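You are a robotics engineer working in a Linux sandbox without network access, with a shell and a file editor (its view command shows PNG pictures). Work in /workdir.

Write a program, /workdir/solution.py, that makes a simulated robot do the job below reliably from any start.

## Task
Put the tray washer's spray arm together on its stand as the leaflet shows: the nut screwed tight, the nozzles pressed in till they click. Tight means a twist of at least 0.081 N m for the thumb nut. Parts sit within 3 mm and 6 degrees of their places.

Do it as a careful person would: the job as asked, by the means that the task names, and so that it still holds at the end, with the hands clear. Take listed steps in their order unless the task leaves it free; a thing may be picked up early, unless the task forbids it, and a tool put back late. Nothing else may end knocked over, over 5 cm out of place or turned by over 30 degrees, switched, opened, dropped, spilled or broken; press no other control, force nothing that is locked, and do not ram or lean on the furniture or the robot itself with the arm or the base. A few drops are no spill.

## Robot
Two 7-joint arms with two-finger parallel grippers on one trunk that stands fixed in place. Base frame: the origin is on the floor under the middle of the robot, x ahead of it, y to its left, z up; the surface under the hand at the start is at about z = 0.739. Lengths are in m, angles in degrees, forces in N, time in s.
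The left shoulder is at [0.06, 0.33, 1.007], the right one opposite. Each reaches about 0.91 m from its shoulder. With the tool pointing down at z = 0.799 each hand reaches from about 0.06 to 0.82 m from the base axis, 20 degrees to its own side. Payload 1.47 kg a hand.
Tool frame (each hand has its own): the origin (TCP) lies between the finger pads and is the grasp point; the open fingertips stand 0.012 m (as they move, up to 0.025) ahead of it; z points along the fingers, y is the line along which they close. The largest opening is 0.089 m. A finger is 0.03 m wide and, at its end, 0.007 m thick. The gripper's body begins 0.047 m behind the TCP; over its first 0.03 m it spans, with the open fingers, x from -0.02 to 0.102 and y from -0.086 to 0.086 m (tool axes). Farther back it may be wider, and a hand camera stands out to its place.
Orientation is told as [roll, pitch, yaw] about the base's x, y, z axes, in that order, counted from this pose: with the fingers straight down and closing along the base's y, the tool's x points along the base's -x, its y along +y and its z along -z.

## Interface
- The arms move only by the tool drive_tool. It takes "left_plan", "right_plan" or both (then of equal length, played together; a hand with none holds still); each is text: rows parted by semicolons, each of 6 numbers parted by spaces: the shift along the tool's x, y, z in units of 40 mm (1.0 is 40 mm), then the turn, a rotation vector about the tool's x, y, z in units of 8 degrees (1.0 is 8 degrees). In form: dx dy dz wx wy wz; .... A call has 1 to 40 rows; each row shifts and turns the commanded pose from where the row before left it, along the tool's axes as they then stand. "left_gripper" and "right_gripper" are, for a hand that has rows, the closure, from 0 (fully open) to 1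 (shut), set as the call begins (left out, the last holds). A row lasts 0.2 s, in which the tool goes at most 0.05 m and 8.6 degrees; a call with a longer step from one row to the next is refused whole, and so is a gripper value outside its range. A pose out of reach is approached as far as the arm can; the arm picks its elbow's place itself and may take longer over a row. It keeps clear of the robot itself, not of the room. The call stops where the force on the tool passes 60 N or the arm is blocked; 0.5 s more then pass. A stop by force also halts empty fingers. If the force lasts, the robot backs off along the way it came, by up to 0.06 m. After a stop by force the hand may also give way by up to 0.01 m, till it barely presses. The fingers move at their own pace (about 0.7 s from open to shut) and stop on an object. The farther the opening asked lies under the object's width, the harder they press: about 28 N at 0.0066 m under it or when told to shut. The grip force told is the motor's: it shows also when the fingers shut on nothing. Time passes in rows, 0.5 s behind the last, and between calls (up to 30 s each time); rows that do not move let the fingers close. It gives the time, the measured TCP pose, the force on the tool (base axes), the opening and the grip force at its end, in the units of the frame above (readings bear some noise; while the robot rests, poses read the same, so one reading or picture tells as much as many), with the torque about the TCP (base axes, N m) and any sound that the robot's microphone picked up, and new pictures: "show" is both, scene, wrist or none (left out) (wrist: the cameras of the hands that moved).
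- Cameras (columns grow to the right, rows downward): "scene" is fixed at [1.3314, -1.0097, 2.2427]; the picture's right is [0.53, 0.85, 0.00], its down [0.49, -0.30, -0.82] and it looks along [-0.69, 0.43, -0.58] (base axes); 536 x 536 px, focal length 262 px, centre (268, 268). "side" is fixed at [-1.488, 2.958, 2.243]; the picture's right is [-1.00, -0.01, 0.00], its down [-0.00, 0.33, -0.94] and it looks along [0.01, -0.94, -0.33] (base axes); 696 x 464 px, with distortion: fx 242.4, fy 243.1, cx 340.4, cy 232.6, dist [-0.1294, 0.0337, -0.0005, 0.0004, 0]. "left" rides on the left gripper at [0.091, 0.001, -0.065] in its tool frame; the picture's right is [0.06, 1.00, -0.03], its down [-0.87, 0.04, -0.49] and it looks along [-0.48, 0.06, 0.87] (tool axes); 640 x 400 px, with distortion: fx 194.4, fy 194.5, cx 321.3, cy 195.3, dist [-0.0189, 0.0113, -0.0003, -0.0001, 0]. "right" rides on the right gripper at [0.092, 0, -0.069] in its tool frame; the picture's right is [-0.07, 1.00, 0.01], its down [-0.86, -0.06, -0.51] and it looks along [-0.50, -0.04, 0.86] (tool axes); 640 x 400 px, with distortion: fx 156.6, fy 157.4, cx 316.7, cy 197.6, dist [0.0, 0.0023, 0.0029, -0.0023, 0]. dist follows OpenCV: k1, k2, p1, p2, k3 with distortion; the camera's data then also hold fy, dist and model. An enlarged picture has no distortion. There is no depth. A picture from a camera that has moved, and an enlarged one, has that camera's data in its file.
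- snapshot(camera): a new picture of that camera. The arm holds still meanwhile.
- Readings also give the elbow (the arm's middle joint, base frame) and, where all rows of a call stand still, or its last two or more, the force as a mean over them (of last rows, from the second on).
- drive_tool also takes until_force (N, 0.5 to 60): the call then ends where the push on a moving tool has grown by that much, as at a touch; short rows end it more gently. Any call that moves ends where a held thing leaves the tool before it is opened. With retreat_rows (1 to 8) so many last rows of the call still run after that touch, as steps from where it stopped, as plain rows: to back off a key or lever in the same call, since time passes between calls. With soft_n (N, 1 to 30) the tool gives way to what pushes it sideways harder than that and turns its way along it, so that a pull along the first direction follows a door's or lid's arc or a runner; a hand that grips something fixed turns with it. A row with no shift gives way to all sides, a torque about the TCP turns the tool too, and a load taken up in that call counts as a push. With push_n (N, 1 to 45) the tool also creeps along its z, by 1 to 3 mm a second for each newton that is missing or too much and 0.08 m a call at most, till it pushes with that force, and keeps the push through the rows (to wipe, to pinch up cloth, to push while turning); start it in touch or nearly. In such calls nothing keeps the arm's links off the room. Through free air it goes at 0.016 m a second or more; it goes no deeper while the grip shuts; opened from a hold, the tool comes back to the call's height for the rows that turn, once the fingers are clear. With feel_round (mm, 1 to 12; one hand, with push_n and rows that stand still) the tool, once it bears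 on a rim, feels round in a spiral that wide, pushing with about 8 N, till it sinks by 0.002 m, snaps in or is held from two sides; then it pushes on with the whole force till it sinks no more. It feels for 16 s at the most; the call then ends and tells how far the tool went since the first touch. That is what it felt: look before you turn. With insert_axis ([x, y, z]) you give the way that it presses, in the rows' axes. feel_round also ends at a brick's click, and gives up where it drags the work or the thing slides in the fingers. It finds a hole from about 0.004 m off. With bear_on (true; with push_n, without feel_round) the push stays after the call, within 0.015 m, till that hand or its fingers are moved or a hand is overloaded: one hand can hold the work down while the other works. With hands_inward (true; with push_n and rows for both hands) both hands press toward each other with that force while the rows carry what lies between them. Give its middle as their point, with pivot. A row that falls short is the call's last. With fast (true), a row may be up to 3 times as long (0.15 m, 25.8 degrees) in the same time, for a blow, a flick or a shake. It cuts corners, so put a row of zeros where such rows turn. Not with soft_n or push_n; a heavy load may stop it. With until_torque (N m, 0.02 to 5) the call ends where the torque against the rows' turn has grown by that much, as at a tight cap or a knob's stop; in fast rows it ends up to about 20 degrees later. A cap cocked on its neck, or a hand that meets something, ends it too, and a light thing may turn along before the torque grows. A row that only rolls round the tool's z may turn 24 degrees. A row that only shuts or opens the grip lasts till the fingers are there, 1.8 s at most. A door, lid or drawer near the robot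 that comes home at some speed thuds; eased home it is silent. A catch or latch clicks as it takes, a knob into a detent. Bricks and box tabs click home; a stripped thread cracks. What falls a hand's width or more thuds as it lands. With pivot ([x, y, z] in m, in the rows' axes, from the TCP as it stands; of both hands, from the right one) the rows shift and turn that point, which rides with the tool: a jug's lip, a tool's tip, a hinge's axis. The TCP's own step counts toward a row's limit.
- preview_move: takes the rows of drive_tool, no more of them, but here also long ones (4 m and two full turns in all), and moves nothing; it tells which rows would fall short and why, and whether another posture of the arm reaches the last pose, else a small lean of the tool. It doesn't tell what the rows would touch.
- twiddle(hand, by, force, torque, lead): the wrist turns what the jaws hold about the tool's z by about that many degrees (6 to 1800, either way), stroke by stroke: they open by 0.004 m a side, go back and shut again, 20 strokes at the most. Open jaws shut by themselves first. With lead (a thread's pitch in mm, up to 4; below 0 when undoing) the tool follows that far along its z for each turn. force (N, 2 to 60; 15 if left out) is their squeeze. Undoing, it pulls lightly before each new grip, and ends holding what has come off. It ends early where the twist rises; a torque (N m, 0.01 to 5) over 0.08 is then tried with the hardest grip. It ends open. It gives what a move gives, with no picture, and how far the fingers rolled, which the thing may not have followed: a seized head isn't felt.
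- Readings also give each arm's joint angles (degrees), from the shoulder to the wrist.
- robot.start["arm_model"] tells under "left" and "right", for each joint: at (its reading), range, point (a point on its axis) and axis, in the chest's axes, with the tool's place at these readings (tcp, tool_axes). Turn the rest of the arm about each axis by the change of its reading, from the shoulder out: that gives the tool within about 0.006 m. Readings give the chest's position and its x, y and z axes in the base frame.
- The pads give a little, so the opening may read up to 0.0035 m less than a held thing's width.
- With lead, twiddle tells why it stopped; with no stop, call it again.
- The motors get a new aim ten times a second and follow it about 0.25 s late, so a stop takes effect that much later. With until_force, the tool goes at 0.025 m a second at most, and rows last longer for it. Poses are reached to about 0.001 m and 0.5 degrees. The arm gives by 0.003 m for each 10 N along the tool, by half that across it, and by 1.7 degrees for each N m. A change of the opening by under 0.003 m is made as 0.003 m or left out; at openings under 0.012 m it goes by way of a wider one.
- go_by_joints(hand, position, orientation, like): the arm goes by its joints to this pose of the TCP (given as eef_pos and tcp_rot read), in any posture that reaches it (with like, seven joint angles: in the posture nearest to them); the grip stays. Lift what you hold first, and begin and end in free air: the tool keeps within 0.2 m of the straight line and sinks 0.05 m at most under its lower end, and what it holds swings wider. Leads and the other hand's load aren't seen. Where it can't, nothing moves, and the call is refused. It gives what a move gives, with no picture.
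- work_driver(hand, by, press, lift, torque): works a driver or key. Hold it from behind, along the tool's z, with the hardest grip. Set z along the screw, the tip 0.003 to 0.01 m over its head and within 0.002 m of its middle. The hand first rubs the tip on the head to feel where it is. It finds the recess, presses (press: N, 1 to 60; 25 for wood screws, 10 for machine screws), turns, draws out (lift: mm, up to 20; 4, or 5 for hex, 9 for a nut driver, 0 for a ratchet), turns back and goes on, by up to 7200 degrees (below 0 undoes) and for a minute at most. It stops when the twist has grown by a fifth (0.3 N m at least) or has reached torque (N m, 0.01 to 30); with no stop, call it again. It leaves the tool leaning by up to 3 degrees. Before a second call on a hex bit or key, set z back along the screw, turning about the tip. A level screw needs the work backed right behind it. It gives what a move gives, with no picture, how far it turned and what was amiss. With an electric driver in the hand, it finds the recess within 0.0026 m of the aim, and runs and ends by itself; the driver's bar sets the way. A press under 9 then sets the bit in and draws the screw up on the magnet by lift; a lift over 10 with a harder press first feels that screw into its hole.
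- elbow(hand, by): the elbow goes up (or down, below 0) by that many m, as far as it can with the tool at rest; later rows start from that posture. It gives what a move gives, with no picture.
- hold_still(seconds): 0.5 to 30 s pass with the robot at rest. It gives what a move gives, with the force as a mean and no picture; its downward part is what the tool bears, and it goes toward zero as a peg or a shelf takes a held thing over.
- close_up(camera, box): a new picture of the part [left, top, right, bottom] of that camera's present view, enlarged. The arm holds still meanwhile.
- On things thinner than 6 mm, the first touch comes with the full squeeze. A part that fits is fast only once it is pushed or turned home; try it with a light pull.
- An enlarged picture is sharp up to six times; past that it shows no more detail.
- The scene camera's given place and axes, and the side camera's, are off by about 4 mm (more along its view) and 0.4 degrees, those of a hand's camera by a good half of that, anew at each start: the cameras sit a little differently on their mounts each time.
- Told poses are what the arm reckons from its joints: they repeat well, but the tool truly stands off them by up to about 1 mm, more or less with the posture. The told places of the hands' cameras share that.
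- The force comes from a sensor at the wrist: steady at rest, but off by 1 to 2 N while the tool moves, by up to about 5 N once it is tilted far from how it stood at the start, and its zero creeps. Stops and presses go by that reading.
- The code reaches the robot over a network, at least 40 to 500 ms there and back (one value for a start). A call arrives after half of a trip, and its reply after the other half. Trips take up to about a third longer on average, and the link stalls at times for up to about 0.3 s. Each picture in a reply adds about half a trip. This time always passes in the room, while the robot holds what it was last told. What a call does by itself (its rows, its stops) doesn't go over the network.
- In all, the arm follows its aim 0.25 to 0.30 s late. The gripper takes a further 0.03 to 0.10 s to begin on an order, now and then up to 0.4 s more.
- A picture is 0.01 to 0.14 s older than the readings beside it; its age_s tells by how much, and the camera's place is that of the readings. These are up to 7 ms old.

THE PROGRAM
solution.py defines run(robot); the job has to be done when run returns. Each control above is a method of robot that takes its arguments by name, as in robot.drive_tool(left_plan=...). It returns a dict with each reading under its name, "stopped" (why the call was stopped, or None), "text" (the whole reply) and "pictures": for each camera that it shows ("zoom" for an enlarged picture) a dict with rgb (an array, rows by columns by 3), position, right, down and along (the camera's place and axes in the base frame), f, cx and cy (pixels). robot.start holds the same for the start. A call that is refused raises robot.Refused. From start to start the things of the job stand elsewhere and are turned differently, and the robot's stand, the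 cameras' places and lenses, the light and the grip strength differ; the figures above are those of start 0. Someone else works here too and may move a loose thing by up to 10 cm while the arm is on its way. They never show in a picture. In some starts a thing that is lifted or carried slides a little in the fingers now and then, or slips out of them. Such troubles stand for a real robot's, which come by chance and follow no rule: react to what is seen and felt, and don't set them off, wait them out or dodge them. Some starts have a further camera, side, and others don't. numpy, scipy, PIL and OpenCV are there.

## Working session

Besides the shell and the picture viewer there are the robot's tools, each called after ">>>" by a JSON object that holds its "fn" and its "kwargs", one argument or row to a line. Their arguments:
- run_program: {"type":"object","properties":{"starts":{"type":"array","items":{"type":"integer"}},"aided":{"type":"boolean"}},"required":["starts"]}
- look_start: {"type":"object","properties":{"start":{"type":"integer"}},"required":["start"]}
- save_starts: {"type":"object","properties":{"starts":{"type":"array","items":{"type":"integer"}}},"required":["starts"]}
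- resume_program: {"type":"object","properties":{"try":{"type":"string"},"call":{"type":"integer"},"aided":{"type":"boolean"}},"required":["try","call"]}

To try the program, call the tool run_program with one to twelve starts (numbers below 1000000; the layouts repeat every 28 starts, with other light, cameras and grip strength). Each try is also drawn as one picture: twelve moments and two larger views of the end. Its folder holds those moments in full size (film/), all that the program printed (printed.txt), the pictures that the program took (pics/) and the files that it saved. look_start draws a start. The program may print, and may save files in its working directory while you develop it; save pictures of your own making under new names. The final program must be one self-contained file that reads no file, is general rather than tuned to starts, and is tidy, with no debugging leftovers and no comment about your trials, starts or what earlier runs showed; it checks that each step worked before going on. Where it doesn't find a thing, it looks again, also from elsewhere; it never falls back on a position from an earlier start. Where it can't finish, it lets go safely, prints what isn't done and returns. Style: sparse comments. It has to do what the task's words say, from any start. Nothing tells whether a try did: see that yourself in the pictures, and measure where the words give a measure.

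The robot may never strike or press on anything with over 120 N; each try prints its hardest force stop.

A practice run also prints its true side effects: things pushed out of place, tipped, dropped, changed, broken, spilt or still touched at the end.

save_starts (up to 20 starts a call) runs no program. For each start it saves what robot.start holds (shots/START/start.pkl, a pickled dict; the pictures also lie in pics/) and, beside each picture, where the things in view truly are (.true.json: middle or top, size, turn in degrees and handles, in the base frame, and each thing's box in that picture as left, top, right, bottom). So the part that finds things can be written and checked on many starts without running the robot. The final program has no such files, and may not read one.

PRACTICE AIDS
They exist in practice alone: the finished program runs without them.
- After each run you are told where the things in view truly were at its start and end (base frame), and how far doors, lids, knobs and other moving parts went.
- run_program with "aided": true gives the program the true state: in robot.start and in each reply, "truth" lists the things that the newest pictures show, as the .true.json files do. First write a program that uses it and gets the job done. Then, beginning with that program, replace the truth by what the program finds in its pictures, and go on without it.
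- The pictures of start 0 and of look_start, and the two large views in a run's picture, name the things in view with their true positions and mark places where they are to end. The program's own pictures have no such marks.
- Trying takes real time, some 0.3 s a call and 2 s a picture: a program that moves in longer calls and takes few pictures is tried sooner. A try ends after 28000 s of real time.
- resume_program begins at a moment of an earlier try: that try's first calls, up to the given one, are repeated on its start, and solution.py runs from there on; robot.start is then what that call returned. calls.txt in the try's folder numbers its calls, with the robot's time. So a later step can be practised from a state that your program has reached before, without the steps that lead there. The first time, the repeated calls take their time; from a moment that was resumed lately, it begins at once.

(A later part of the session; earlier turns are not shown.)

```bash
cd /workdir && cat src/i_bench.py src/h_hand.py
```

```text
# ---------------------------------------------------------------- the workplace

NOMINAL_TABLE = 0.739
SURVEY_HEIGHT = 1.15
BERTH = 0.015
COUNTS = {"bar": 1, "yellow": 1, "green": 1, "red": 2, "blue": 4, "black": 1}


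class Bench:
    """What stands where, and the ways of looking for it."""

    def __init__(self, robot):
        self.rig = Rig(robot)
        self.hands = [Hand(self.rig, name) for name in HANDS]
        self.table, self.scale = NOMINAL_TABLE, 1.0
        self.leaflet = self.stand = None
        self.clutter, self.berth = [], BERTH
        self.loose, self.mounted, self.vacated = [], [], []
        self.failed, self.mistaken = [], []
        self.last_goal = (self.hands[0], self.hands[0].pose)

    def other(self, hand):
        return self.hands[hand is self.hands[0]]

    def in_holder(self, part):
        return part.kind == "nozzle" and part.upright and 0.003 < part.foot[2] - self.table < 0.01

    def obstacles(self, *ignored):
        solids = [balls(self.clutter, 0.004 + self.berth), balls([0, 0, 1], 0.05)]
        if self.leaflet:
            solids.append(balls(self.leaflet.solid(0.011), 0.011 + self.berth))
        if not any(map(self.in_holder, ignored)):
            solids += [balls(part.at(circle(15, 1, 8)[0]), 0.01)
                       for part in filter(self.in_holder, self.loose + self.vacated)]
        return np.vstack(solids + [part.solid() for part in [self.stand] + self.loose + self.mounted
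                                   if part and part not in ignored])

    def travel(self, hand, pose):
        hand.travel(pose, np.vstack([self.obstacles(), self.other(hand).solid()]), self.table)

    def park(self, hand):
        home = np.array([0.52, 0.55 * hand.side, 1.12])
        if norm(hand.pose[0] - home) > 0.02:
            self.travel(hand, (home, tool_axes(180 + 25 * hand.side)))

    def bring(self, hand, pose):
        self.last_goal = (hand, pose)
        self.park(self.other(hand))
        self.travel(hand, pose)

    def best_pose(self, options):
        """The easiest of (cost, (hand, poses)) for an open, empty hand."""
        obstacles = self.obstacles()
        _, best = cheapest(options, lambda option: option[0].strain(option[1], obstacles, self.table, WIDEST))
        if best is None:
            raise Trouble("no hand reaches a place to look from")
        return best

    def misgiving(self, hand, pose):
        """A cost for a pose like those from which this step has failed."""
        return 1.5 * sum(hand is tried and norm((pose[0] - p)[:2]) < 0.03 and angle_between(pose[1][:, 0], R[:, 0]) < 40
                         for tried, (p, R) in self.failed)

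    def screened(self, hand, pose, point):
        """Whether the stand or what it carries hides the point from the camera at this pose."""
        solid = np.vstack([part.solid() for part in [self.stand] + self.mounted])
        solid = solid[solid[:, 2] > point[2] + 0.02]
        return (cdist(np.linspace(point, hand.camera(pose).origin, 30), solid[:, :3]) < solid[:, 3] + 0.008).any()

    def go_and_look(self, point, avoid=()):
        """Brings a hand to look down on the point, apart from the camera places to avoid; gives that hand."""
        options = []
        for hand in [hand for hand in self.hands if hand.held] or self.hands:
            for yaw, lean, aside in grid(range(0, 360, 20), (0, -15, -30, -45), (0, -0.07, 0.07)):
                pose = (point + UP * 0.085 + heading(yaw + 90) * aside, tool_axes(yaw, lean))
                again = sum(ramp(norm(hand.camera(pose).origin - place), 0.11, 0.03) for place in avoid)
                doubts = 12 * again + 6 * self.screened(hand, pose, point) + self.misgiving(hand, pose)
                options.append((hand.effort(pose) - lean / 15 + 3 * bool(aside) + doubts, (hand, [pose])))
        hand, (pose,) = self.best_pose(options)
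        if not hand.held and hand.opening < 0.04:
            hand.grip(0.045)
        self.bring(hand, pose)
        return hand

    def unblocked(self, view, hand=None, parts=()):
        """The view less what the leaflet, the hand's load and these parts cover."""
        load = [hand.holding()] if hand and hand.held else []
        return view.without(np.vstack([self.leaflet.at(grid(*[np.linspace(0, 1, 12)] * 2)), self.leaflet.heel]),
                            *[part.skin(2) for part in load + list(parts)])

    # ---- the first look round

    def survey(self, variant=0):
        views = []
        x, y, yaw = ((0.5, 0.23, 0), (0.58, 0.3, 35), (0.54, 0.42, 60))[variant % 3]
        for hand in self.hands:
            for turned, lean in ((5, -10), (5, 20), (180, 10), (240, 10)):
                pose = (np.array([x, y * hand.side, SURVEY_HEIGHT]), tool_axes((yaw + turned) * hand.side, lean))
                hand.travel(pose, np.vstack([self.obstacles(), self.other(hand).solid()]), self.table)
                if not hand.mount_error.any() and not hand.held:
                    hand.calibrate()
                views.append(hand.look())
                if lean == 20:
                    views.append(hand.look(grid([0.62, 0.95], [-0.2 * hand.side, 0.45 * hand.side], [self.table])))
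        return views

    def explore(self):
        for hand in self.hands:
            hand.grip(WIDEST)
            hand.shift(UP * (SURVEY_HEIGHT - hand.pose[0][2]), 0.04)
        views = []
        for variant in range(3):
            views += self.survey(variant)
            self.leaflet = Leaflet.spot(views, self.table)
            clear = [self.unblocked(view) for view in views] if self.leaflet else []
            stands = spot_stands(clear, self.table) if clear else []
            if stands:
                break
        else:
            raise Trouble("the leaflet or the stand was not found")
        self.stand, _ = fit_part(clear, Part("stand", stands[0][1], 1.0), np.eye(3) * 0.014, growth=0.06)
        self.table = self.stand.foot[2]
        self.clutter = spot_clutter(clear, self.table)
        self.measure_stand()
        self.leaflet, _ = Leaflet(*self.leaflet.pose, self.table).fitted(views, 0.008)
        self.take_stock(clear, Area(), COUNTS)

    def measure_stand(self):
        """Two pictures from different distances give the stand's place, the parts' scale and the table's height."""
        tried = []
        for _ in range(4):
            options = []
            for hand, yaw, lean, back in itertools.product(self.hands, range(0, 360, 20), (0, -15, 15), (0, 0.06)):
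                near = (self.stand.top + UP * 0.055, tool_axes(yaw, lean))
                far = (near[0] + UP * 0.13 - heading(bearing(near[0] - hand.arm.shoulder)) * back, near[1])
                again = sum(norm(hand.camera(near).origin - place) < 0.08 for place in tried)
                options.append((hand.effort(far) + abs(lean) / 15 + 5 * back + 5 * again, (hand, [far, near])))
            hand, poses = self.best_pose(options)
            views = []
            for pose in poses:
                self.bring(hand, pose)
                views.append(hand.look(self.stand.skin(12)))
            tried.append(views[1].origin)
            stands, qualities = zip(*[fit_part([view], self.stand, np.eye(3) * 0.012) for view in views])
            far, near = (fit_part([view], stand, np.eye(3) * 0.003)[0].foot - view.origin
                         for view, stand in zip(views, stands))
            growth = norm(views[0].origin - views[1].origin) / norm(far - near)
            if min(qualities) > 0.33 and abs(growth - 1) < 0.04:
                self.stand = Part("stand", views[1].origin + near * growth, self.stand.scale * growth)
                self.table, self.scale = self.stand.foot[2], self.stand.scale
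                return
            self.seek_stand(hand)
        raise Trouble("the stand could not be measured")

    def read_leaflet(self):
        marks, sightings = self.leaflet.at(Leaflet.TELLING), []
        for _ in range(5):
            options = []
            for hand, lean, (out, aside, z) in itertools.product(self.hands, range(-15, 46, 10), grid(
                    np.arange(-0.05, 0.3, 0.05), [-0.4, -0.2, 0, 0.2, 0.4], [0.24, 0.3, 0.36, 0.42])):
                p = self.leaflet.foot + self.leaflet.front * out + self.leaflet.across * aside + UP * z
                pose = (p, tool_axes(bearing(self.leaflet.at([0.6, 0]) - p), lean))
                camera = hand.camera(pose)
                rays = marks - camera.origin
                hidden = ~camera.frames(marks, 8) | (rays @ pose[1] @ [1, 0, 0.9] < 0)
                detail = (-unit(rays) @ self.leaflet.normal / np.linalg.norm(rays, axis=1)).min()
                again = sum(norm(camera.origin - view.origin) < 0.1 for _, view in sightings)
                doubts = 8 / max(detail, 0.1) + 6 * hidden.sum() + 4 * again
                options.append((hand.effort(pose) + doubts, (hand, [pose])))
            hand, (pose,) = self.best_pose(options)
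            self.bring(hand, pose)
            view = hand.look(self.leaflet.at(grid([-0.03, 1.03], [0.03, 1.03])))
            sightings.append((self.leaflet.fitted([view], 0.008)[0], view))
            reading = Leaflet.read(sightings) or Leaflet.read(sightings[-1:])
            if reading:
                return reading
        raise Trouble("the leaflet could not be read")

    # ---- the stand and what it carries

    def on_stand(self, kind):
        return next(part for part in self.mounted if part.kind == kind)

    def note_stand(self, place, turned=0.0):
        """Notes that the stand has slid to this place and that what it carries has turned."""
        shift = at_height(place - self.stand.foot, 0)
        self.mounted = [part.moved(shift, turn(UP, turned), self.stand.foot) for part in self.mounted]
        self.stand = self.stand.moved(shift)

    def sight_stand(self, hand):
        """Measures the stand's place anew; gives how much higher than noted this hand's camera shows it."""
        view = self.unblocked(hand.look(self.stand.skin(6)), hand, self.mounted)
        rough, _ = fit_part([view], self.stand, level(0.016))
        seen, quality = best_fit(fit_part([view], guess, np.eye(3) * 0.004) for guess in (self.stand, rough))
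        if quality > 0.36:
            self.note_stand(seen.foot)
            return seen.foot[2] - self.stand.foot[2]
        self.seek_stand(hand)
        raise Trouble("the stand is not where it was")

    def seek_stand(self, hand):
        """Looks for the stand from where this hand is, then from all round."""
        def spotted(views):
            seen, quality = best_fit(fit_part(views, Part("stand", place, self.stand.scale), level(0.025))
                                     for _, place in spot_stands(views, self.table))
            return seen if quality > 0.3 else None

        seen = spotted([self.unblocked(hand.look(), hand)]) or spotted([self.unblocked(view) for view in self.survey()])
        if seen:
            self.note_stand(seen.foot)

    def centred(self, part):
        return part.moved(at_height(self.stand.foot - part.foot, 0))

    def aim_at_spindle(self, hand, seat):
        rise = self.sight_stand(hand)
        return self.centred(seat).moved(UP * rise)

    def note_bar(self, bar):
        self.note_stand(self.stand.foot, bearing(bar.axes[:, 0] @ self.on_stand("bar").axes))

    def sight_bar(self, hand, bar):
        """The bar on the spindle, however it has turned; None if it is not seen there."""
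        view = self.unblocked(hand.look(bar.skin(30)), hand, self.mounted[2:])
        best = (None, 0.36)
        for yaw in sorted(range(-80, 91, 10), key=abs):
            if best[1] < 0.5:
                guess = bar.moved(rotation=turn(UP, yaw))
                best = best_fit([best, fit_part([view], guess, np.eye(3) * 0.003, [UP * 0.1])])
        return best[0]

    def find_bar(self, hand=None):
        """Measures how the bar stands, from where this hand is or else from over the stand; gives the hand."""
        seen = hand and self.sight_bar(hand, self.on_stand("bar"))
        if not seen:
            hand = self.go_and_look(self.stand.top)
            seen = self.sight_bar(hand, self.aim_at_spindle(hand, self.on_stand("bar")))
        if not seen:
            raise Trouble("the bar is not seen on its stand")
        self.note_bar(seen)
        return hand

    # ---- loose parts

    def lying_at(self, name, place):
        return Part(name, at_height(place, self.table + (KIND[name] == "nozzle") * HOLDER_FLOOR * MM), self.scale)

    def take_stock(self, views, area, names):
        """Notes anew where these loose parts lie, as far as the pictures show them."""
        for name in names:
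            count = COUNTS[name] - sum(part.name == name for part in self.mounted)
            sample = self.lying_at(name, (0, 0))
            if name == "bar":
                score, place, yaw = spot_bar(views, area, sample.top[2], self.scale)
                found = [self.lying_at(name, place).moved(rotation=turn(UP, yaw))] if score > 0.35 else []
            else:
                ruled_out = [part for part in self.mistaken if part.name == name] \
                    + [part for part in self.loose if part.kind != sample.kind]
                found = [self.lying_at(name, place)
                         for _, place in spot_parts(views, area, name, sample.top[2] - sample.height / 3)
                         if all(norm((part.middle - place)[:2]) > 0.017 for part in ruled_out)]
            if found:
                self.loose = [part for part in self.loose if part.name != name] + found[:count]

    def look_closely(self, hand, part):
        """An enlarged picture of a small part, less the mounted parts of its colour."""
        return hand.look(part.skin(24)).without(*[twin.skin(2) for twin in self.mounted if twin.name == part.name])

    def sight(self, hand, part):
        """The part as a picture shows it near its noted place, or None."""
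        if part.kind == "bar":
            view = hand.look()
            guesses = [part.moved(part.at([x, 0, 0]) - part.foot) for x in (0,) + SOCKETS[1:-1]]
            seen, quality = best_fit(fit_part([view], guess, level(0.012), [UP * 0.07]) for guess in guesses)
            return seen if quality > 0.36 else None
        view = self.look_closely(hand, part)
        body = part.top - part.axes[:, 2] * part.height / 3
        blobs = spot_parts([view], Area(body, 0.035, 0.001), part.name, body[2])
        fits = [fit_part([view], part.moved(place - body), level(0.007), [] if part.upright else [UP * 0.2],
                         above=STEM - 0.1 if part.kind == "nozzle" and part.upright else -1)
                for place in [body] + [place for _, place in blobs[:3]]]
        return best_fit((seen, quality - 5 * norm(seen.foot - part.foot))
                        for seen, quality in fits if quality > 0.3 and coloured(view, seen))[0]

    def examine(self, guess):
        """The small part near this guess, however it lies and on whatever, as seen from two sides; or None."""
< truncated lines 289-292 >
...  views.append(self.look_closely(hand, guess))
        middle = triangulate(views, guess.name, guess.middle)
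        if middle is None:
            return None
        seen, quality = fit_attitude(views, Part(guess.name, middle - UP * guess.height / 2, self.scale))
        if quality < 0.3 or not any(coloured(view, seen) for view in views):
            return None
        gap = seen.skin()[:, 2].min() - self.table
        return seen.moved(-UP * gap * (gap < 0.003))

    def note_loose(self, part):
        if part:
            self.loose = [part] + [other for other in self.loose if norm(other.middle - part.middle) > 0.014]

    def lying(self, name):
        return [part for part in self.loose if part.name == name]

    def in_sight(self, name):
        """Whether such a part is known to lie loose or to be held."""
        return self.lying(name) or any(hand.held for hand in self.hands)

    def confirm(self, hand, part):
        """The part measured from close by, if it still lies where it was noted; else the notes are put right."""
        seen = self.sight(hand, part)
        if seen is None:
            self.mistaken.append(part)
            self.look_round(hand, part)
            return None
        self.loose[self.loose.index(part)] = seen
        return seen if norm(seen.foot - part.foot) < 0.012 else None

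    def look_round(self, hand, part):
        self.loose.remove(part)
        view = self.unblocked(hand.look(), hand, self.mounted)
        names = ("red", "blue") if part.kind == "nozzle" else (part.name,)
        self.take_stock([view], Area(part.foot, 0.32 if part.kind == "bar" else 0.2, 0.002), names)


# ---------------------------------------------------------------- hands

ORIGIN = (np.zeros(3), np.eye(3))
WIDEST = 0.089
STILL = "0 0 0 0 0 0"
FINGER_EDGES = np.array([[(15.5, 8, -18.7), (15.5, 11.3, -18.7)], [(15.5, 7.3, -2), (15.5, 7.3, -16)],
                         [(15.5, 2.5, -1.8), (15.5, 6.6, -1.8)], [(12, 0.1, -1.5), (-12, 0.1, -1.5)],
                         [(-14.4, 0.1, -3), (-14.4, 0.1, -22)]])
LEVERS = np.array([0.7, 0.7, 0.5, 0.5, 0.3, 0.3, 0.15])


def box_gap(points, radii, boxes):
    """The least gap between balls and boxes, each box given as its lowest and highest corner."""
    outside = np.maximum(np.maximum(boxes[:, :1] - points, points - boxes[:, 1:]), 0)
    return float((np.sqrt((outside ** 2).sum(2)) - radii).min(initial=1.0))


def part_gap(part, obstacles):
    half = np.array([BAR_LENGTH * MM * part.scale if part.kind == "bar" else part.width, part.width, part.height]) / 2
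    return box_gap((obstacles[:, :3] - part.middle) @ part.axes, obstacles[:, 3], np.array([[-half, half]]))


def gripper_boxes(opening):
    w, tip = opening / 2, tip_length(opening)
    finger = np.array([[(-0.015, w, tip - 0.017), (0.015, w + 0.008, tip)],
                       [(-0.015, w, tip - 0.04), (0.015, w + 0.013, tip - 0.017)]])
    return np.vstack([finger, np.sort(finger * [1, -1, 1], 1), [
        [(-0.018, -w - 0.03, -0.047), (0.018, w + 0.03, tip - 0.042)],
        [(-0.022, -w - 0.042, -0.11), (0.022, w + 0.042, -0.047)],
        [(-0.042, -0.052, -0.28), (0.042, 0.052, -0.075)],
        [(0.0, -0.048, -0.11), (0.105, 0.048, -0.047)]]])


class Rig:
    def __init__(self, robot):
        self.robot, self.state = robot, dict(robot.start)
        self.clicks = 0

    def call(self, control, **arguments):
        try:
            reply = getattr(self.robot, control)(**arguments)
        except self.robot.Refused as refusal:
            raise Trouble(f"{control} was refused: {refusal}") from refusal
        self.state.update(reply)
        self.clicks += any(sound in str(reply.get("heard")) for sound in ("snap", "click"))
        return reply


class Hand:
    def __init__(self, rig, name):
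        self.rig, self.name, self.side = rig, name, SIDE[name]
        self.arm = Kinematics(rig.state["arm_model"][name], np.array(rig.state["chest position"]))
        self.mount = Camera(rig.robot.start["pictures"][name]).carried(self.pose, ORIGIN)
        self.mount_error = np.zeros(4)
        self.held = None

    def reading(self, what):
        return np.array(self.rig.state[f"{self.name}_{what}"], float)

    @property
    def pose(self):
        turned = Rotation.from_euler("xyz", self.reading("tcp_rot"), degrees=True)
        return self.reading("eef_pos"), turned.as_matrix() @ TOOL_DOWN

    @property
    def opening(self):
        return float(self.reading("width"))

    @property
    def joints(self):
        return np.radians(self.reading("joint angles"))

    @property
    def force(self):
        return self.reading("contact_force")

    def twist(self, point):
        """The torque on the tool about the upright line through this point."""
        return float((self.reading("ft_torque") + np.cross(self.pose[0] - point, self.force))[2])

    def holding(self):
        return self.held.carried(ORIGIN, self.pose)

    def hold(self, part):
        self.held = part.carried(self.pose, ORIGIN)

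    def check_load(self):
        if self.held and self.opening < 0.4 * self.holding().span(self.pose):
            lost, self.held = self.held, None
            raise Trouble(f"the {lost} has left the fingers")

    def camera(self, pose=None):
        return self.mount.carried(ORIGIN, pose or self.pose)

    def view(self, picture):
        p, R = self.pose
        roll = turn(R[:, 2], self.mount_error[3])
        true = {axis: roll @ picture[axis] for axis in ("right", "down", "along")}
        true["position"] = p + roll @ (picture["position"] - p + R @ self.mount_error[:3])
        return View({**picture, **true}, (p, R), self.opening)

    def look(self, points=None):
        """A picture, enlarged to these points if any are given."""
        camera = self.camera()
        if points is None or not camera.frames(points).any():
            return self.view(self.rig.call("snapshot", camera=self.name)["pictures"][self.name])
        size = np.array([camera.width, camera.height])
        pixels = camera.project(points)
        pixels = np.clip(pixels[pixels[:, 0] > -9e3], 0, size)
        half = size / 2 * np.clip((np.ptp(pixels, axis=0) / size).max(), 1 / 6, 0.95)
        middle = np.clip((pixels.min(0) + pixels.max(0)) / 2, half, size - half)
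        box = [int(v) for v in np.r_[middle - half, middle + half]]
        return self.view(self.rig.call("close_up", camera=self.name, box=box)["pictures"]["zoom"])

    def calibrate(self):
        """Finds how the camera truly sits (shift, roll) from where it shows the fingertips."""
        def outline(x, _):
            roll = turn(UP, x[3])
            return p + (points @ roll - x[:3]) @ R.T, tangents @ roll @ R.T, True

        self.grip(0.05)
        p, R = self.pose
        edges = FINGER_EDGES * MM + [0, self.opening / 2, tip_length(self.opening)]
        points, tangents = lines(np.vstack([edges, edges * [1, -1, 1]]), 10)
        view = self.look(p + grid([-0.02, 0.02], [-0.04, 0.04], [0.005, 0.028]) @ R.T)
        view.open[:] = 1
        error, quality = fit([view], outline, np.zeros(4), [0.009, 0.009, 0.009, 1.5], (1, 0.6, 0.3, 0.15, 0.07))
        self.grip(WIDEST)
        if quality > 0.45:
            self.mount_error += error

    # ---- moving

    def rows(self, poses):
        rows, (p, R) = [], self.pose
        for next_p, next_R in poses:
            row = np.r_[(next_p - p) @ R / 0.04, np.degrees(rot_vector(R.T @ next_R)) / 8]
            rows.append(" ".join(f"{v:.5f}" for v in row))
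            p, R = next_p, next_R
        return rows

    def drive(self, rows, **options):
        for i in range(0, len(rows), 40):
            reply = self.rig.call("drive_tool", **{f"{self.name}_plan": ";".join(rows[i:i + 40])}, **options)
            self.check_load()
            if reply["stopped"]:
                break
        return reply

    def shift(self, by, step=0.02, **options):
        p, R = self.pose
        return self.drive(self.rows(between((p, R), (p + by, R), step, 8)), **options)

    def swing(self, point, degrees, step, **options):
        angles = np.linspace(0, degrees, 2 + int(abs(degrees) / step - 0.01))[1:]
        return self.drive(self.rows([swung(self.pose, point, angle) for angle in angles]), **options)

    def worry(self, move, laps):
        """Aims off by this shift and turn while the aim runs round a small circle, then comes back."""
        p, R = self.pose
        circling = [(p + move[:3] + heading(a) * 0.0028, rot(move[3:]) @ R) for a in range(0, 360 * laps + 1, 45)]
        self.drive(self.rows(circling + [(p, R)]))

    def settle(self, goal, within=0.0007, tries=4):
        for _ in range(tries):
            p, R = self.pose
            if norm(goal[0] - p) < within and norm(rot_vector(R.T @ goal[1])) < 0.01:
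                break
            self.drive(self.rows(between((p, R), goal, 0.02, 8)))
        if norm(goal[0] - self.pose[0]) > 0.005:
            raise Trouble(f"the {self.name} hand does not reach its place")

    def grip(self, opening):
        if opening > self.opening:
            self.held = None
        return self.drive([STILL], **{f"{self.name}_gripper": float(np.clip(1 - opening / WIDEST, 0, 1))})

    # ---- planning

    def links(self, q):
        points = self.arm.forward(q)[0]
        return np.vstack([np.linspace(points[i], points[i + 1], n, endpoint=False)
                          for i, n in ((2, 4), (3, 2), (4, 9), (5, 2), (6, 1))])

    def solid(self, pose=None):
        """Balls that hold the arm as it is, or as it would be at this pose."""
        (p, R), q = pose or self.pose, self.arm.elbow_up(pose) if pose else self.joints
        return np.vstack([balls(self.links(q), 0.07),
                          balls(p + np.array([[0, 0, -0.02], [0.04, 0, -0.08], [0, 0, -0.17]]) @ R.T, 0.09)])

    def clearance(self, q, pose, obstacles, table, opening, held):
        """The least gap that arm, gripper and load leave to the table and to the obstacles (balls)."""
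        p, R = pose
        boxes = gripper_boxes(opening)
        near = obstacles[np.linalg.norm(obstacles[:, :3] - (p - 0.1 * R[:, 2]), axis=1) < 0.24 + obstacles[:, 3]]
        gaps = [box_gap((near[:, :3] - p) @ R, near[:, 3], boxes),
                p[2] + (boxes[4:] * R[2]).min(1).sum(1).min() - table - 0.004,
                (cdist(self.links(q), obstacles[:, :3]) - obstacles[:, 3]).min() - 0.052]
        if held:
            gaps.append(part_gap(held.carried(ORIGIN, pose), obstacles))
        return min(gaps)

    def effort(self, pose):
        """A small cost for the way from here to the pose."""
        roll = wrap(self.arm.sense * (bearing(pose[0] - self.arm.shoulder) - tool_yaw(pose)) - 180)
        return norm(pose[0] - self.reading("eef_pos")) + abs(roll - self.reading("joint angles")[6]) / 250

    def strain(self, poses, obstacles, table, opening, held=None):
        """How cramped or stretched the arm is at these poses; infinite if it cannot take one of them."""
        worst = 0.0
        for pose in poses:
            q = self.arm.elbow_up(pose)
            gap = -1 if q is None else self.clearance(q, pose, obstacles, table, opening, held)
            if gap < 0:
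                return np.inf
            _, _, _, elbow, twist, bend, roll = np.abs(np.degrees(q))
            worst = max(worst, 4 * ramp(gap, 0.025, 0) ** 2 + 4 * ramp(elbow, 60, 30) ** 2 + 6 * ramp(elbow, 42, 33)
                        + 3 * ramp(twist, 35, 80) + 4 * ramp(bend, 30, 8) + 4 * ramp(roll, 140, 172))
        return worst

    def plain_ways(self, goal):
        """Straight to the goal or by way of places over its ends, lowest first; each way as the poses to stop at."""
        ends = (self.pose, goal)
        for z in min(p[2] for p, _ in ends) + np.array([0, 0.02, 0.045, 0.07, 0.1, 0.14, 0.2, 0.28]):
            stops = [(at_height(p, z), R) for p, R in ends if p[2] < z]
            if self.held and len(stops) == 2:
                yield stops[1:] + [goal]
            yield stops + [goal]

    def roundabout_ways(self, goal, table):
        ends, random = (self.pose, goal), np.random.default_rng(0)
        for _ in range(80):
            p = (ends[0][0] + goal[0]) / 2 + random.normal(0, 0.13, 3)
            via = (at_height(p, table + random.uniform(0.15, 0.42)),
                   tool_axes(random.uniform(0, 360), random.uniform(-25, 15)))
            first, last = ([raised(end, 0.06)] * random.integers(2) for end in ends)
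            yield first + [via] + last + [goal]

    def route(self, goal, obstacles, table):
        """Stops (pose, joints) that lead to the goal clear of the obstacles, or None."""
        def gap(q):
            pose = self.arm.pose(q)
            room = self.clearance(q, pose, obstacles, table, self.opening, self.held)
            return min(room, pose[0][2] - table - 0.05), pose[0]

        def passes(a, b, margin):
            return all(room >= min([margin] + [g - 0.003 + 0.12 * norm(p - end) for g, end in ends])
                       for room, p in map(gap, np.linspace(a, b, 3 + int(norm((b - a) * LEVERS) / 0.015))))

        final = self.arm.elbow_up(goal)
        if final is None or gap(final)[0] < -0.004:
            return None
        ends = [gap(self.joints), gap(final)]
        plain, roundabout = list(self.plain_ways(goal)), list(self.roundabout_ways(goal, table))
        for ways, margin in ((plain, 0.03), (plain, 0.018), (roundabout, 0.025), (plain + roundabout, 0.008)):
            for poses in ways:
                joints = [self.arm.elbow_up(pose) for pose in poses]
                if all(q is not None for q in joints) and all(
                        passes(a, b, margin) for a, b in zip([self.joints] + joints, joints)):
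                    return list(zip(poses, joints))
        return None

    def sweep(self, pose, joints):
        """The poses that the tool passes while the joints turn evenly to these angles."""
        count = 2 + int(np.abs(joints - self.joints).max() / 0.25)
        stops = [self.pose] + [self.arm.pose(q) for q in np.linspace(self.joints, joints, count)[1:-1]] + [pose]
        return [step for a, b in zip(stops, stops[1:]) for step in between(a, b, 0.025, 8)]

    def travel(self, goal, obstacles, table):
        stops = self.route(goal, obstacles, table)
        if stops is None:
            raise Trouble(f"the {self.name} hand finds no clear way")
        for pose, joints in stops:
            angles = Rotation.from_matrix(pose[1] @ TOOL_DOWN).as_euler("xyz", degrees=True)
            try:
                reply = self.rig.call("go_by_joints", hand=self.name, position=pose[0].tolist(),
                                      orientation=angles.tolist(), like=np.degrees(joints).tolist())
            except Trouble:
                reply = self.drive(self.rows(self.sweep(pose, joints)))
            self.check_load()
            if reply["stopped"]:
                raise Trouble(f"the {self.name} hand was stopped on its way: {reply['stopped']}")
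```

>>> {"fn": "run_program", "kwargs": {
  "starts": [101,60,85,100,87,84],
  "aided": true
}}

```text
start 101: the program ran to its end; ended at 946 s after 682 calls; force stops 0; side effects: none; picture: runs/061_start101/film.png
truly, at the start (base frame, m): spindle stand middle [0.683, 0.024, 0.792], turned 102.0 degrees; yellow bearing ring middle [0.704, -0.18, 0.749], turned 50.0 degrees; black bearing ring middle [0.65, -0.341, 0.749], turned 78.0 degrees; spray arm middle [0.875, -0.198, 0.754], turned 124.0 degrees; red nozzle middle [0.708, 0.271, 0.764], turned 176.0 degrees; blue nozzle middle [0.745, 0.239, 0.764], turned -17.0 degrees; blue nozzle middle [0.637, 0.264, 0.764], turned 64.0 degrees; blue nozzle middle [0.671, 0.303, 0.764], turned -142.0 degrees; blue nozzle middle [0.673, 0.232, 0.764], turned 69.0 degrees; red nozzle middle [0.71, 0.2, 0.764], turned -121.0 degrees; thumb nut middle [0.599, 0.186, 0.752], turned 78.0 degrees; leaflet middle [0.445, -0.016, 0.875], turned 87.0 degrees; descaling basin middle [0.355, 0.478, 0.788], turned 71.0 degrees
truly, at the end (base frame, m): spindle stand middle [0.683, 0.024, 0.792], turned 102.0 degrees; yellow bearing ring middle [0.683, 0.024, 0.792], turned 100.0 degrees; black bearing ring middle [0.682, 0.024, 0.821], turned 120.0 degrees; spray arm middle [0.682, 0.024, 0.806], turned -123.0 degrees; red nozzle middle [0.605, -0.094, 0.818], turned -155.0 degrees; blue nozzle middle [0.734, 0.102, 0.818], turned 71.0 degrees; blue nozzle middle [0.708, 0.063, 0.818], turned -155.0 degrees; blue nozzle middle [0.631, -0.055, 0.819], turned 153.0 degrees; blue nozzle middle [0.656, -0.015, 0.818], turned -9.0 degrees; red nozzle middle [0.759, 0.141, 0.818], turned -65.0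 degrees; thumb nut middle [0.683, 0.024, 0.834], turned 16.0 degrees; citric acid box middle [0.484, -0.547, 0.789], turned 48.0 degrees; descaling basin middle [0.355, 0.478, 0.788], turned 71.0 degrees
#350 a blue nozzle did not click
The spray arm is assembled.

start 60: the program ran to its end; ended at 949 s after 683 calls; force stops 0; side effects: none; picture: runs/061_start60/film.png
truly, at the start (base frame, m): spindle stand middle [0.652, 0.0, 0.796], turned 81.0 degrees; yellow bearing ring middle [0.652, -0.304, 0.753], turned 35.0 degrees; black bearing ring middle [0.558, -0.26, 0.753], turned 81.0 degrees; spray arm middle [0.794, -0.283, 0.758], turned 84.0 degrees; red nozzle middle [0.678, 0.218, 0.768], turned 4.0 degrees; blue nozzle middle [0.744, 0.25, 0.768], turned 114.0 degrees; blue nozzle middle [0.693, 0.266, 0.768], turned 19.0 degrees; blue nozzle middle [0.664, 0.171, 0.768], turned 126.0 degrees; blue nozzle middle [0.73, 0.203, 0.768], turned -21.0 degrees; red nozzle middle [0.715, 0.155, 0.768], turned -90.0 degrees; thumb nut middle [0.566, 0.128, 0.755], turned 98.0 degrees; leaflet middle [0.405, 0.083, 0.883], turned 84.0 degrees; descaling basin middle [0.522, 0.48, 0.79], turned 82.0 degrees; nozzle holder middle [0.704, 0.211, 0.756], turned 73.0 degrees
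truly, at the end (base frame, m): spindle stand middle [0.652, -0.001, 0.796], turned 81.0 degrees; yellow bearing ring middle [0.652, -0.001, 0.796], turned 56.0 degrees; black bearing ring middle [0.652, -0.001, 0.826], turned 161.0 degrees; spray arm middle [0.651, -0.001, 0.811], turned 104.0 degrees; red nozzle middle [0.685, -0.14, 0.823], turned -120.0 degrees; blue nozzle middle [0.64, 0.045, 0.823], turned -151.0 degrees; blue nozzle middle [0.674, -0.094, 0.823], turned 60.0 degrees; blue nozzle middle [0.629, 0.092, 0.823], turned 127.0 degrees; blue nozzle middle [0.663, -0.048, 0.823], turned 1.0 degrees; red nozzle middle [0.618, 0.138, 0.823], turned 179.0 degrees; thumb nut middle [0.652, -0.001, 0.839], turned -95.0 degrees; descaling basin middle [0.522, 0.48, 0.79], turned 82.0 degrees; citric acid box middle [0.345, -0.497, 0.772], turned 119.0 degrees
#43 the fingers missed the yellow ring
#460 a blue nozzle did not click
The spray arm is assembled.

start 85: the program ran to its end; ended at 1155 s after 912 calls; force stops 0; side effects: none; picture: runs/061_start85/film.png
truly, at the start (base frame, m): spindle stand middle [0.679, 0.051, 0.789], turned -88.0 degrees; black bearing ring middle [0.766, -0.118, 0.744], turned -79.0 degrees; yellow bearing ring middle [0.688, 0.319, 0.744], turned -59.0 degrees; spray arm middle [0.469, 0.272, 0.749], turned -106.0 degrees; red nozzle middle [0.52, -0.231, 0.76], turned 129.0 degrees; blue nozzle middle [0.583, -0.314, 0.76], turned -155.0 degrees; blue nozzle middle [0.551, -0.272, 0.76], turned -169.0 degrees; blue nozzle middle [0.565, -0.198, 0.76], turned -172.0 degrees; blue nozzle middle [0.596, -0.239, 0.76], turned -105.0 degrees; red nozzle middle [0.627, -0.28, 0.76], turned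 37.0 degrees; thumb nut middle [0.664, 0.199, 0.747], turned -65.0 degrees; nozzle holder middle [0.574, -0.256, 0.748], turned -53.0 degrees
truly, at the end (base frame, m): spindle stand middle [0.678, 0.051, 0.789], turned -88.0 degrees; black bearing ring middle [0.678, 0.051, 0.789], turned -107.0 degrees; yellow bearing ring middle [0.678, 0.051, 0.82], turned -122.0 degrees; spray arm middle [0.678, 0.051, 0.805], turned -77.0 degrees; red nozzle middle [0.52, -0.231, 0.76], turned 129.0 degrees; blue nozzle middle [0.667, 0.1, 0.817], turned -157.0 degrees; blue nozzle middle [0.656, 0.148, 0.817], turned 10.0 degrees; blue nozzle middle [0.69, 0.003, 0.817], turned 177.0 degrees; blue nozzle middle [0.701, -0.045, 0.818], turned -15.0 degrees; red nozzle middle [0.712, -0.095, 0.823], turned -81.0 degrees; thumb nut middle [0.678, 0.051, 0.834], turned 172.0 degrees
#44 the fingers missed the black ring
#62 the fingers missed the black ring
#301 the fingers missed the blue nozzle
#325 the fingers missed the blue nozzle
#348 the fingers missed the blue nozzle
#391 the blue nozzle missed its socket
#474 the fingers missed the blue nozzle
#526 the fingers missed the blue nozzle
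#548 the fingers missed the blue nozzle
#591 the blue nozzle missed its socket
#632 the fingers missed the red nozzle
#658 the fingers missed the red nozzle
#740 a red nozzle did not click
#759 no hand can take the red nozzle
#771 no hand can take the red nozzle
#822 a red nozzle did not click
#867 a red nozzle did not click
#910 a red nozzle did not click
Stopped: a red nozzle did not click. Not done: pressing in a red nozzle, pressing in a red nozzle, trying the nut once more.

start 100: the program ran to its end; ended at 950 s after 699 calls; force stops 0; side effects: none; picture: runs/061_start100/film.png
truly, at the start (base frame, m): spindle stand middle [0.739, 0.03, 0.786], turned -93.0 degrees; yellow bearing ring middle [0.753, 0.309, 0.742], turned -105.0 degrees; black bearing ring middle [0.699, -0.26, 0.742], turned -118.0 degrees; spray arm middle [0.537, 0.162, 0.746], turned -111.0 degrees; red nozzle middle [0.597, -0.266, 0.757], turned -162.0 degrees; blue nozzle middle [0.598, -0.152, 0.757], turned 179.0 degrees; blue nozzle middle [0.621, -0.222, 0.757], turned -14.0 degrees; blue nozzle middle [0.645, -0.178, 0.757], turned 152.0 degrees; blue nozzle middle [0.55, -0.24, 0.757], turned 115.0 degrees; red nozzle middle [0.574, -0.196, 0.757], turned -78.0 degrees; thumb nut middle [0.77, 0.238, 0.744], turned -89.0 degrees; nozzle holder middle [0.597, -0.209, 0.745], turned -119.0 degrees
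truly, at the end (base frame, m): spindle stand middle [0.739, 0.03, 0.786], turned -93.0 degrees; black bearing ring middle [0.739, 0.03, 0.815], turned -20.0 degrees; spray arm middle [0.74, 0.03, 0.8], turned -95.0 degrees; red nozzle middle [0.727, -0.115, 0.813], turned -116.0 degrees; blue nozzle middle [0.736, -0.018, 0.813], turned -140.0 degrees; blue nozzle middle [0.748, 0.126, 0.813], turned -94.0 degrees; blue nozzle middle [0.731, -0.066, 0.813], turned 71.0 degrees; blue nozzle middle [0.744, 0.078, 0.813], turned 46.0 degrees; red nozzle middle [0.752, 0.174, 0.812], turned 21.0 degrees; thumb nut middle [0.739, 0.03, 0.829], turned -56.0 degrees
#100 the green nut has left the fingers
#542 a red nozzle did not click
The spray arm is assembled.

start 87: the program ran to its end; ended at 895 s after 666 calls; force stops 0; side effects: none; picture: runs/061_start87/film.png
truly, at the start (base frame, m): spindle stand middle [0.717, -0.049, 0.788], turned -69.0 degrees; black bearing ring middle [0.705, 0.153, 0.744], turned -84.0 degrees; yellow bearing ring middle [0.71, -0.235, 0.744], turned -61.0 degrees; spray arm middle [0.483, 0.135, 0.748], turned -89.0 degrees; red nozzle middle [0.588, -0.198, 0.759], turned 164.0 degrees; blue nozzle middle [0.557, -0.264, 0.759], turned 73.0 degrees; blue nozzle middle [0.607, -0.244, 0.759], turned 131.0 degrees; blue nozzle middle [0.569, -0.151, 0.759], turned -171.0 degrees; blue nozzle middle [0.519, -0.171, 0.759], turned 24.0 degrees; red nozzle middle [0.538, -0.218, 0.759], turned 72.0 degrees; thumb nut middle [0.684, 0.241, 0.746], turned -61.0 degrees; nozzle holder middle [0.563, -0.208, 0.747], turned -68.0 degrees
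truly, at the end (base frame, m): spindle stand middle [0.717, -0.049, 0.788], turned -69.0 degrees; black bearing ring middle [0.717, -0.049, 0.787], turned -86.0 degrees; yellow bearing ring middle [0.717, -0.049, 0.817], turned -47.0 degrees; spray arm middle [0.717, -0.05, 0.802], turned 123.0 degrees; red nozzle middle [0.796, -0.171, 0.815], turned 123.0 degrees; blue nozzle middle [0.691, -0.009, 0.815], turned 88.0 degrees; blue nozzle middle [0.744, -0.09, 0.815], turned -26.0 degrees; blue nozzle middle [0.665, 0.031, 0.815], turned 169.0 degrees; blue nozzle middle [0.77, -0.13, 0.815], turned 58.0 degrees; red nozzle middle [0.638, 0.072, 0.814], turned 73.0 degrees; thumb nut middle [0.717, -0.049, 0.831], turned 50.0 degrees
#493 the red nozzle has left the fingers
The spray arm is assembled.

start 84: the program ran to its end; ended at 692 s after 593 calls; force stops 0; side effects: none; picture: runs/061_start84/film.png
truly, at the start (base frame, m): spindle stand middle [0.709, 0.075, 0.787], turned -90.0 degrees; black bearing ring middle [0.878, 0.375, 0.744], turned -89.0 degrees; yellow bearing ring middle [0.766, 0.298, 0.744], turned -95.0 degrees; spray arm middle [0.523, 0.222, 0.749], turned -81.0 degrees; red nozzle middle [0.557, -0.27, 0.759], turned 68.0 degrees; blue nozzle middle [0.545, -0.172, 0.759], turned 56.0 degrees; blue nozzle middle [0.604, -0.215, 0.759], turned 38.0 degrees; blue nozzle middle [0.598, -0.166, 0.759], turned 164.0 degrees; blue nozzle middle [0.551, -0.221, 0.759], turned -100.0 degrees; red nozzle middle [0.61, -0.263, 0.759], turned -74.0 degrees; thumb nut middle [0.75, -0.086, 0.747], turned -99.0 degrees; nozzle holder middle [0.578, -0.218, 0.748], turned -83.0 degrees
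truly, at the end (base frame, m): spindle stand middle [0.709, 0.075, 0.787], turned -90.0 degrees; black bearing ring middle [0.709, 0.074, 0.787], turned -59.0 degrees; yellow bearing ring middle [0.709, 0.074, 0.816], turned -109.0 degrees; spray arm middle [0.709, 0.074, 0.802], turned 142.0 degrees; red nozzle middle [0.597, 0.161, 0.814], turned -178.0 degrees; blue nozzle middle [0.747, 0.046, 0.814], turned 97.0 degrees; blue nozzle middle [0.634, 0.132, 0.814], turned 7.0 degrees; blue nozzle middle [0.672, 0.103, 0.815], turned -160.0 degrees; blue nozzle middle [0.784, 0.017, 0.814], turned -49.0 degrees; red nozzle middle [0.822, -0.012, 0.814], turned 24.0 degrees; thumb nut middle [0.709, 0.075, 0.83], turned -99.0 degrees
The spray arm is assembled.
```

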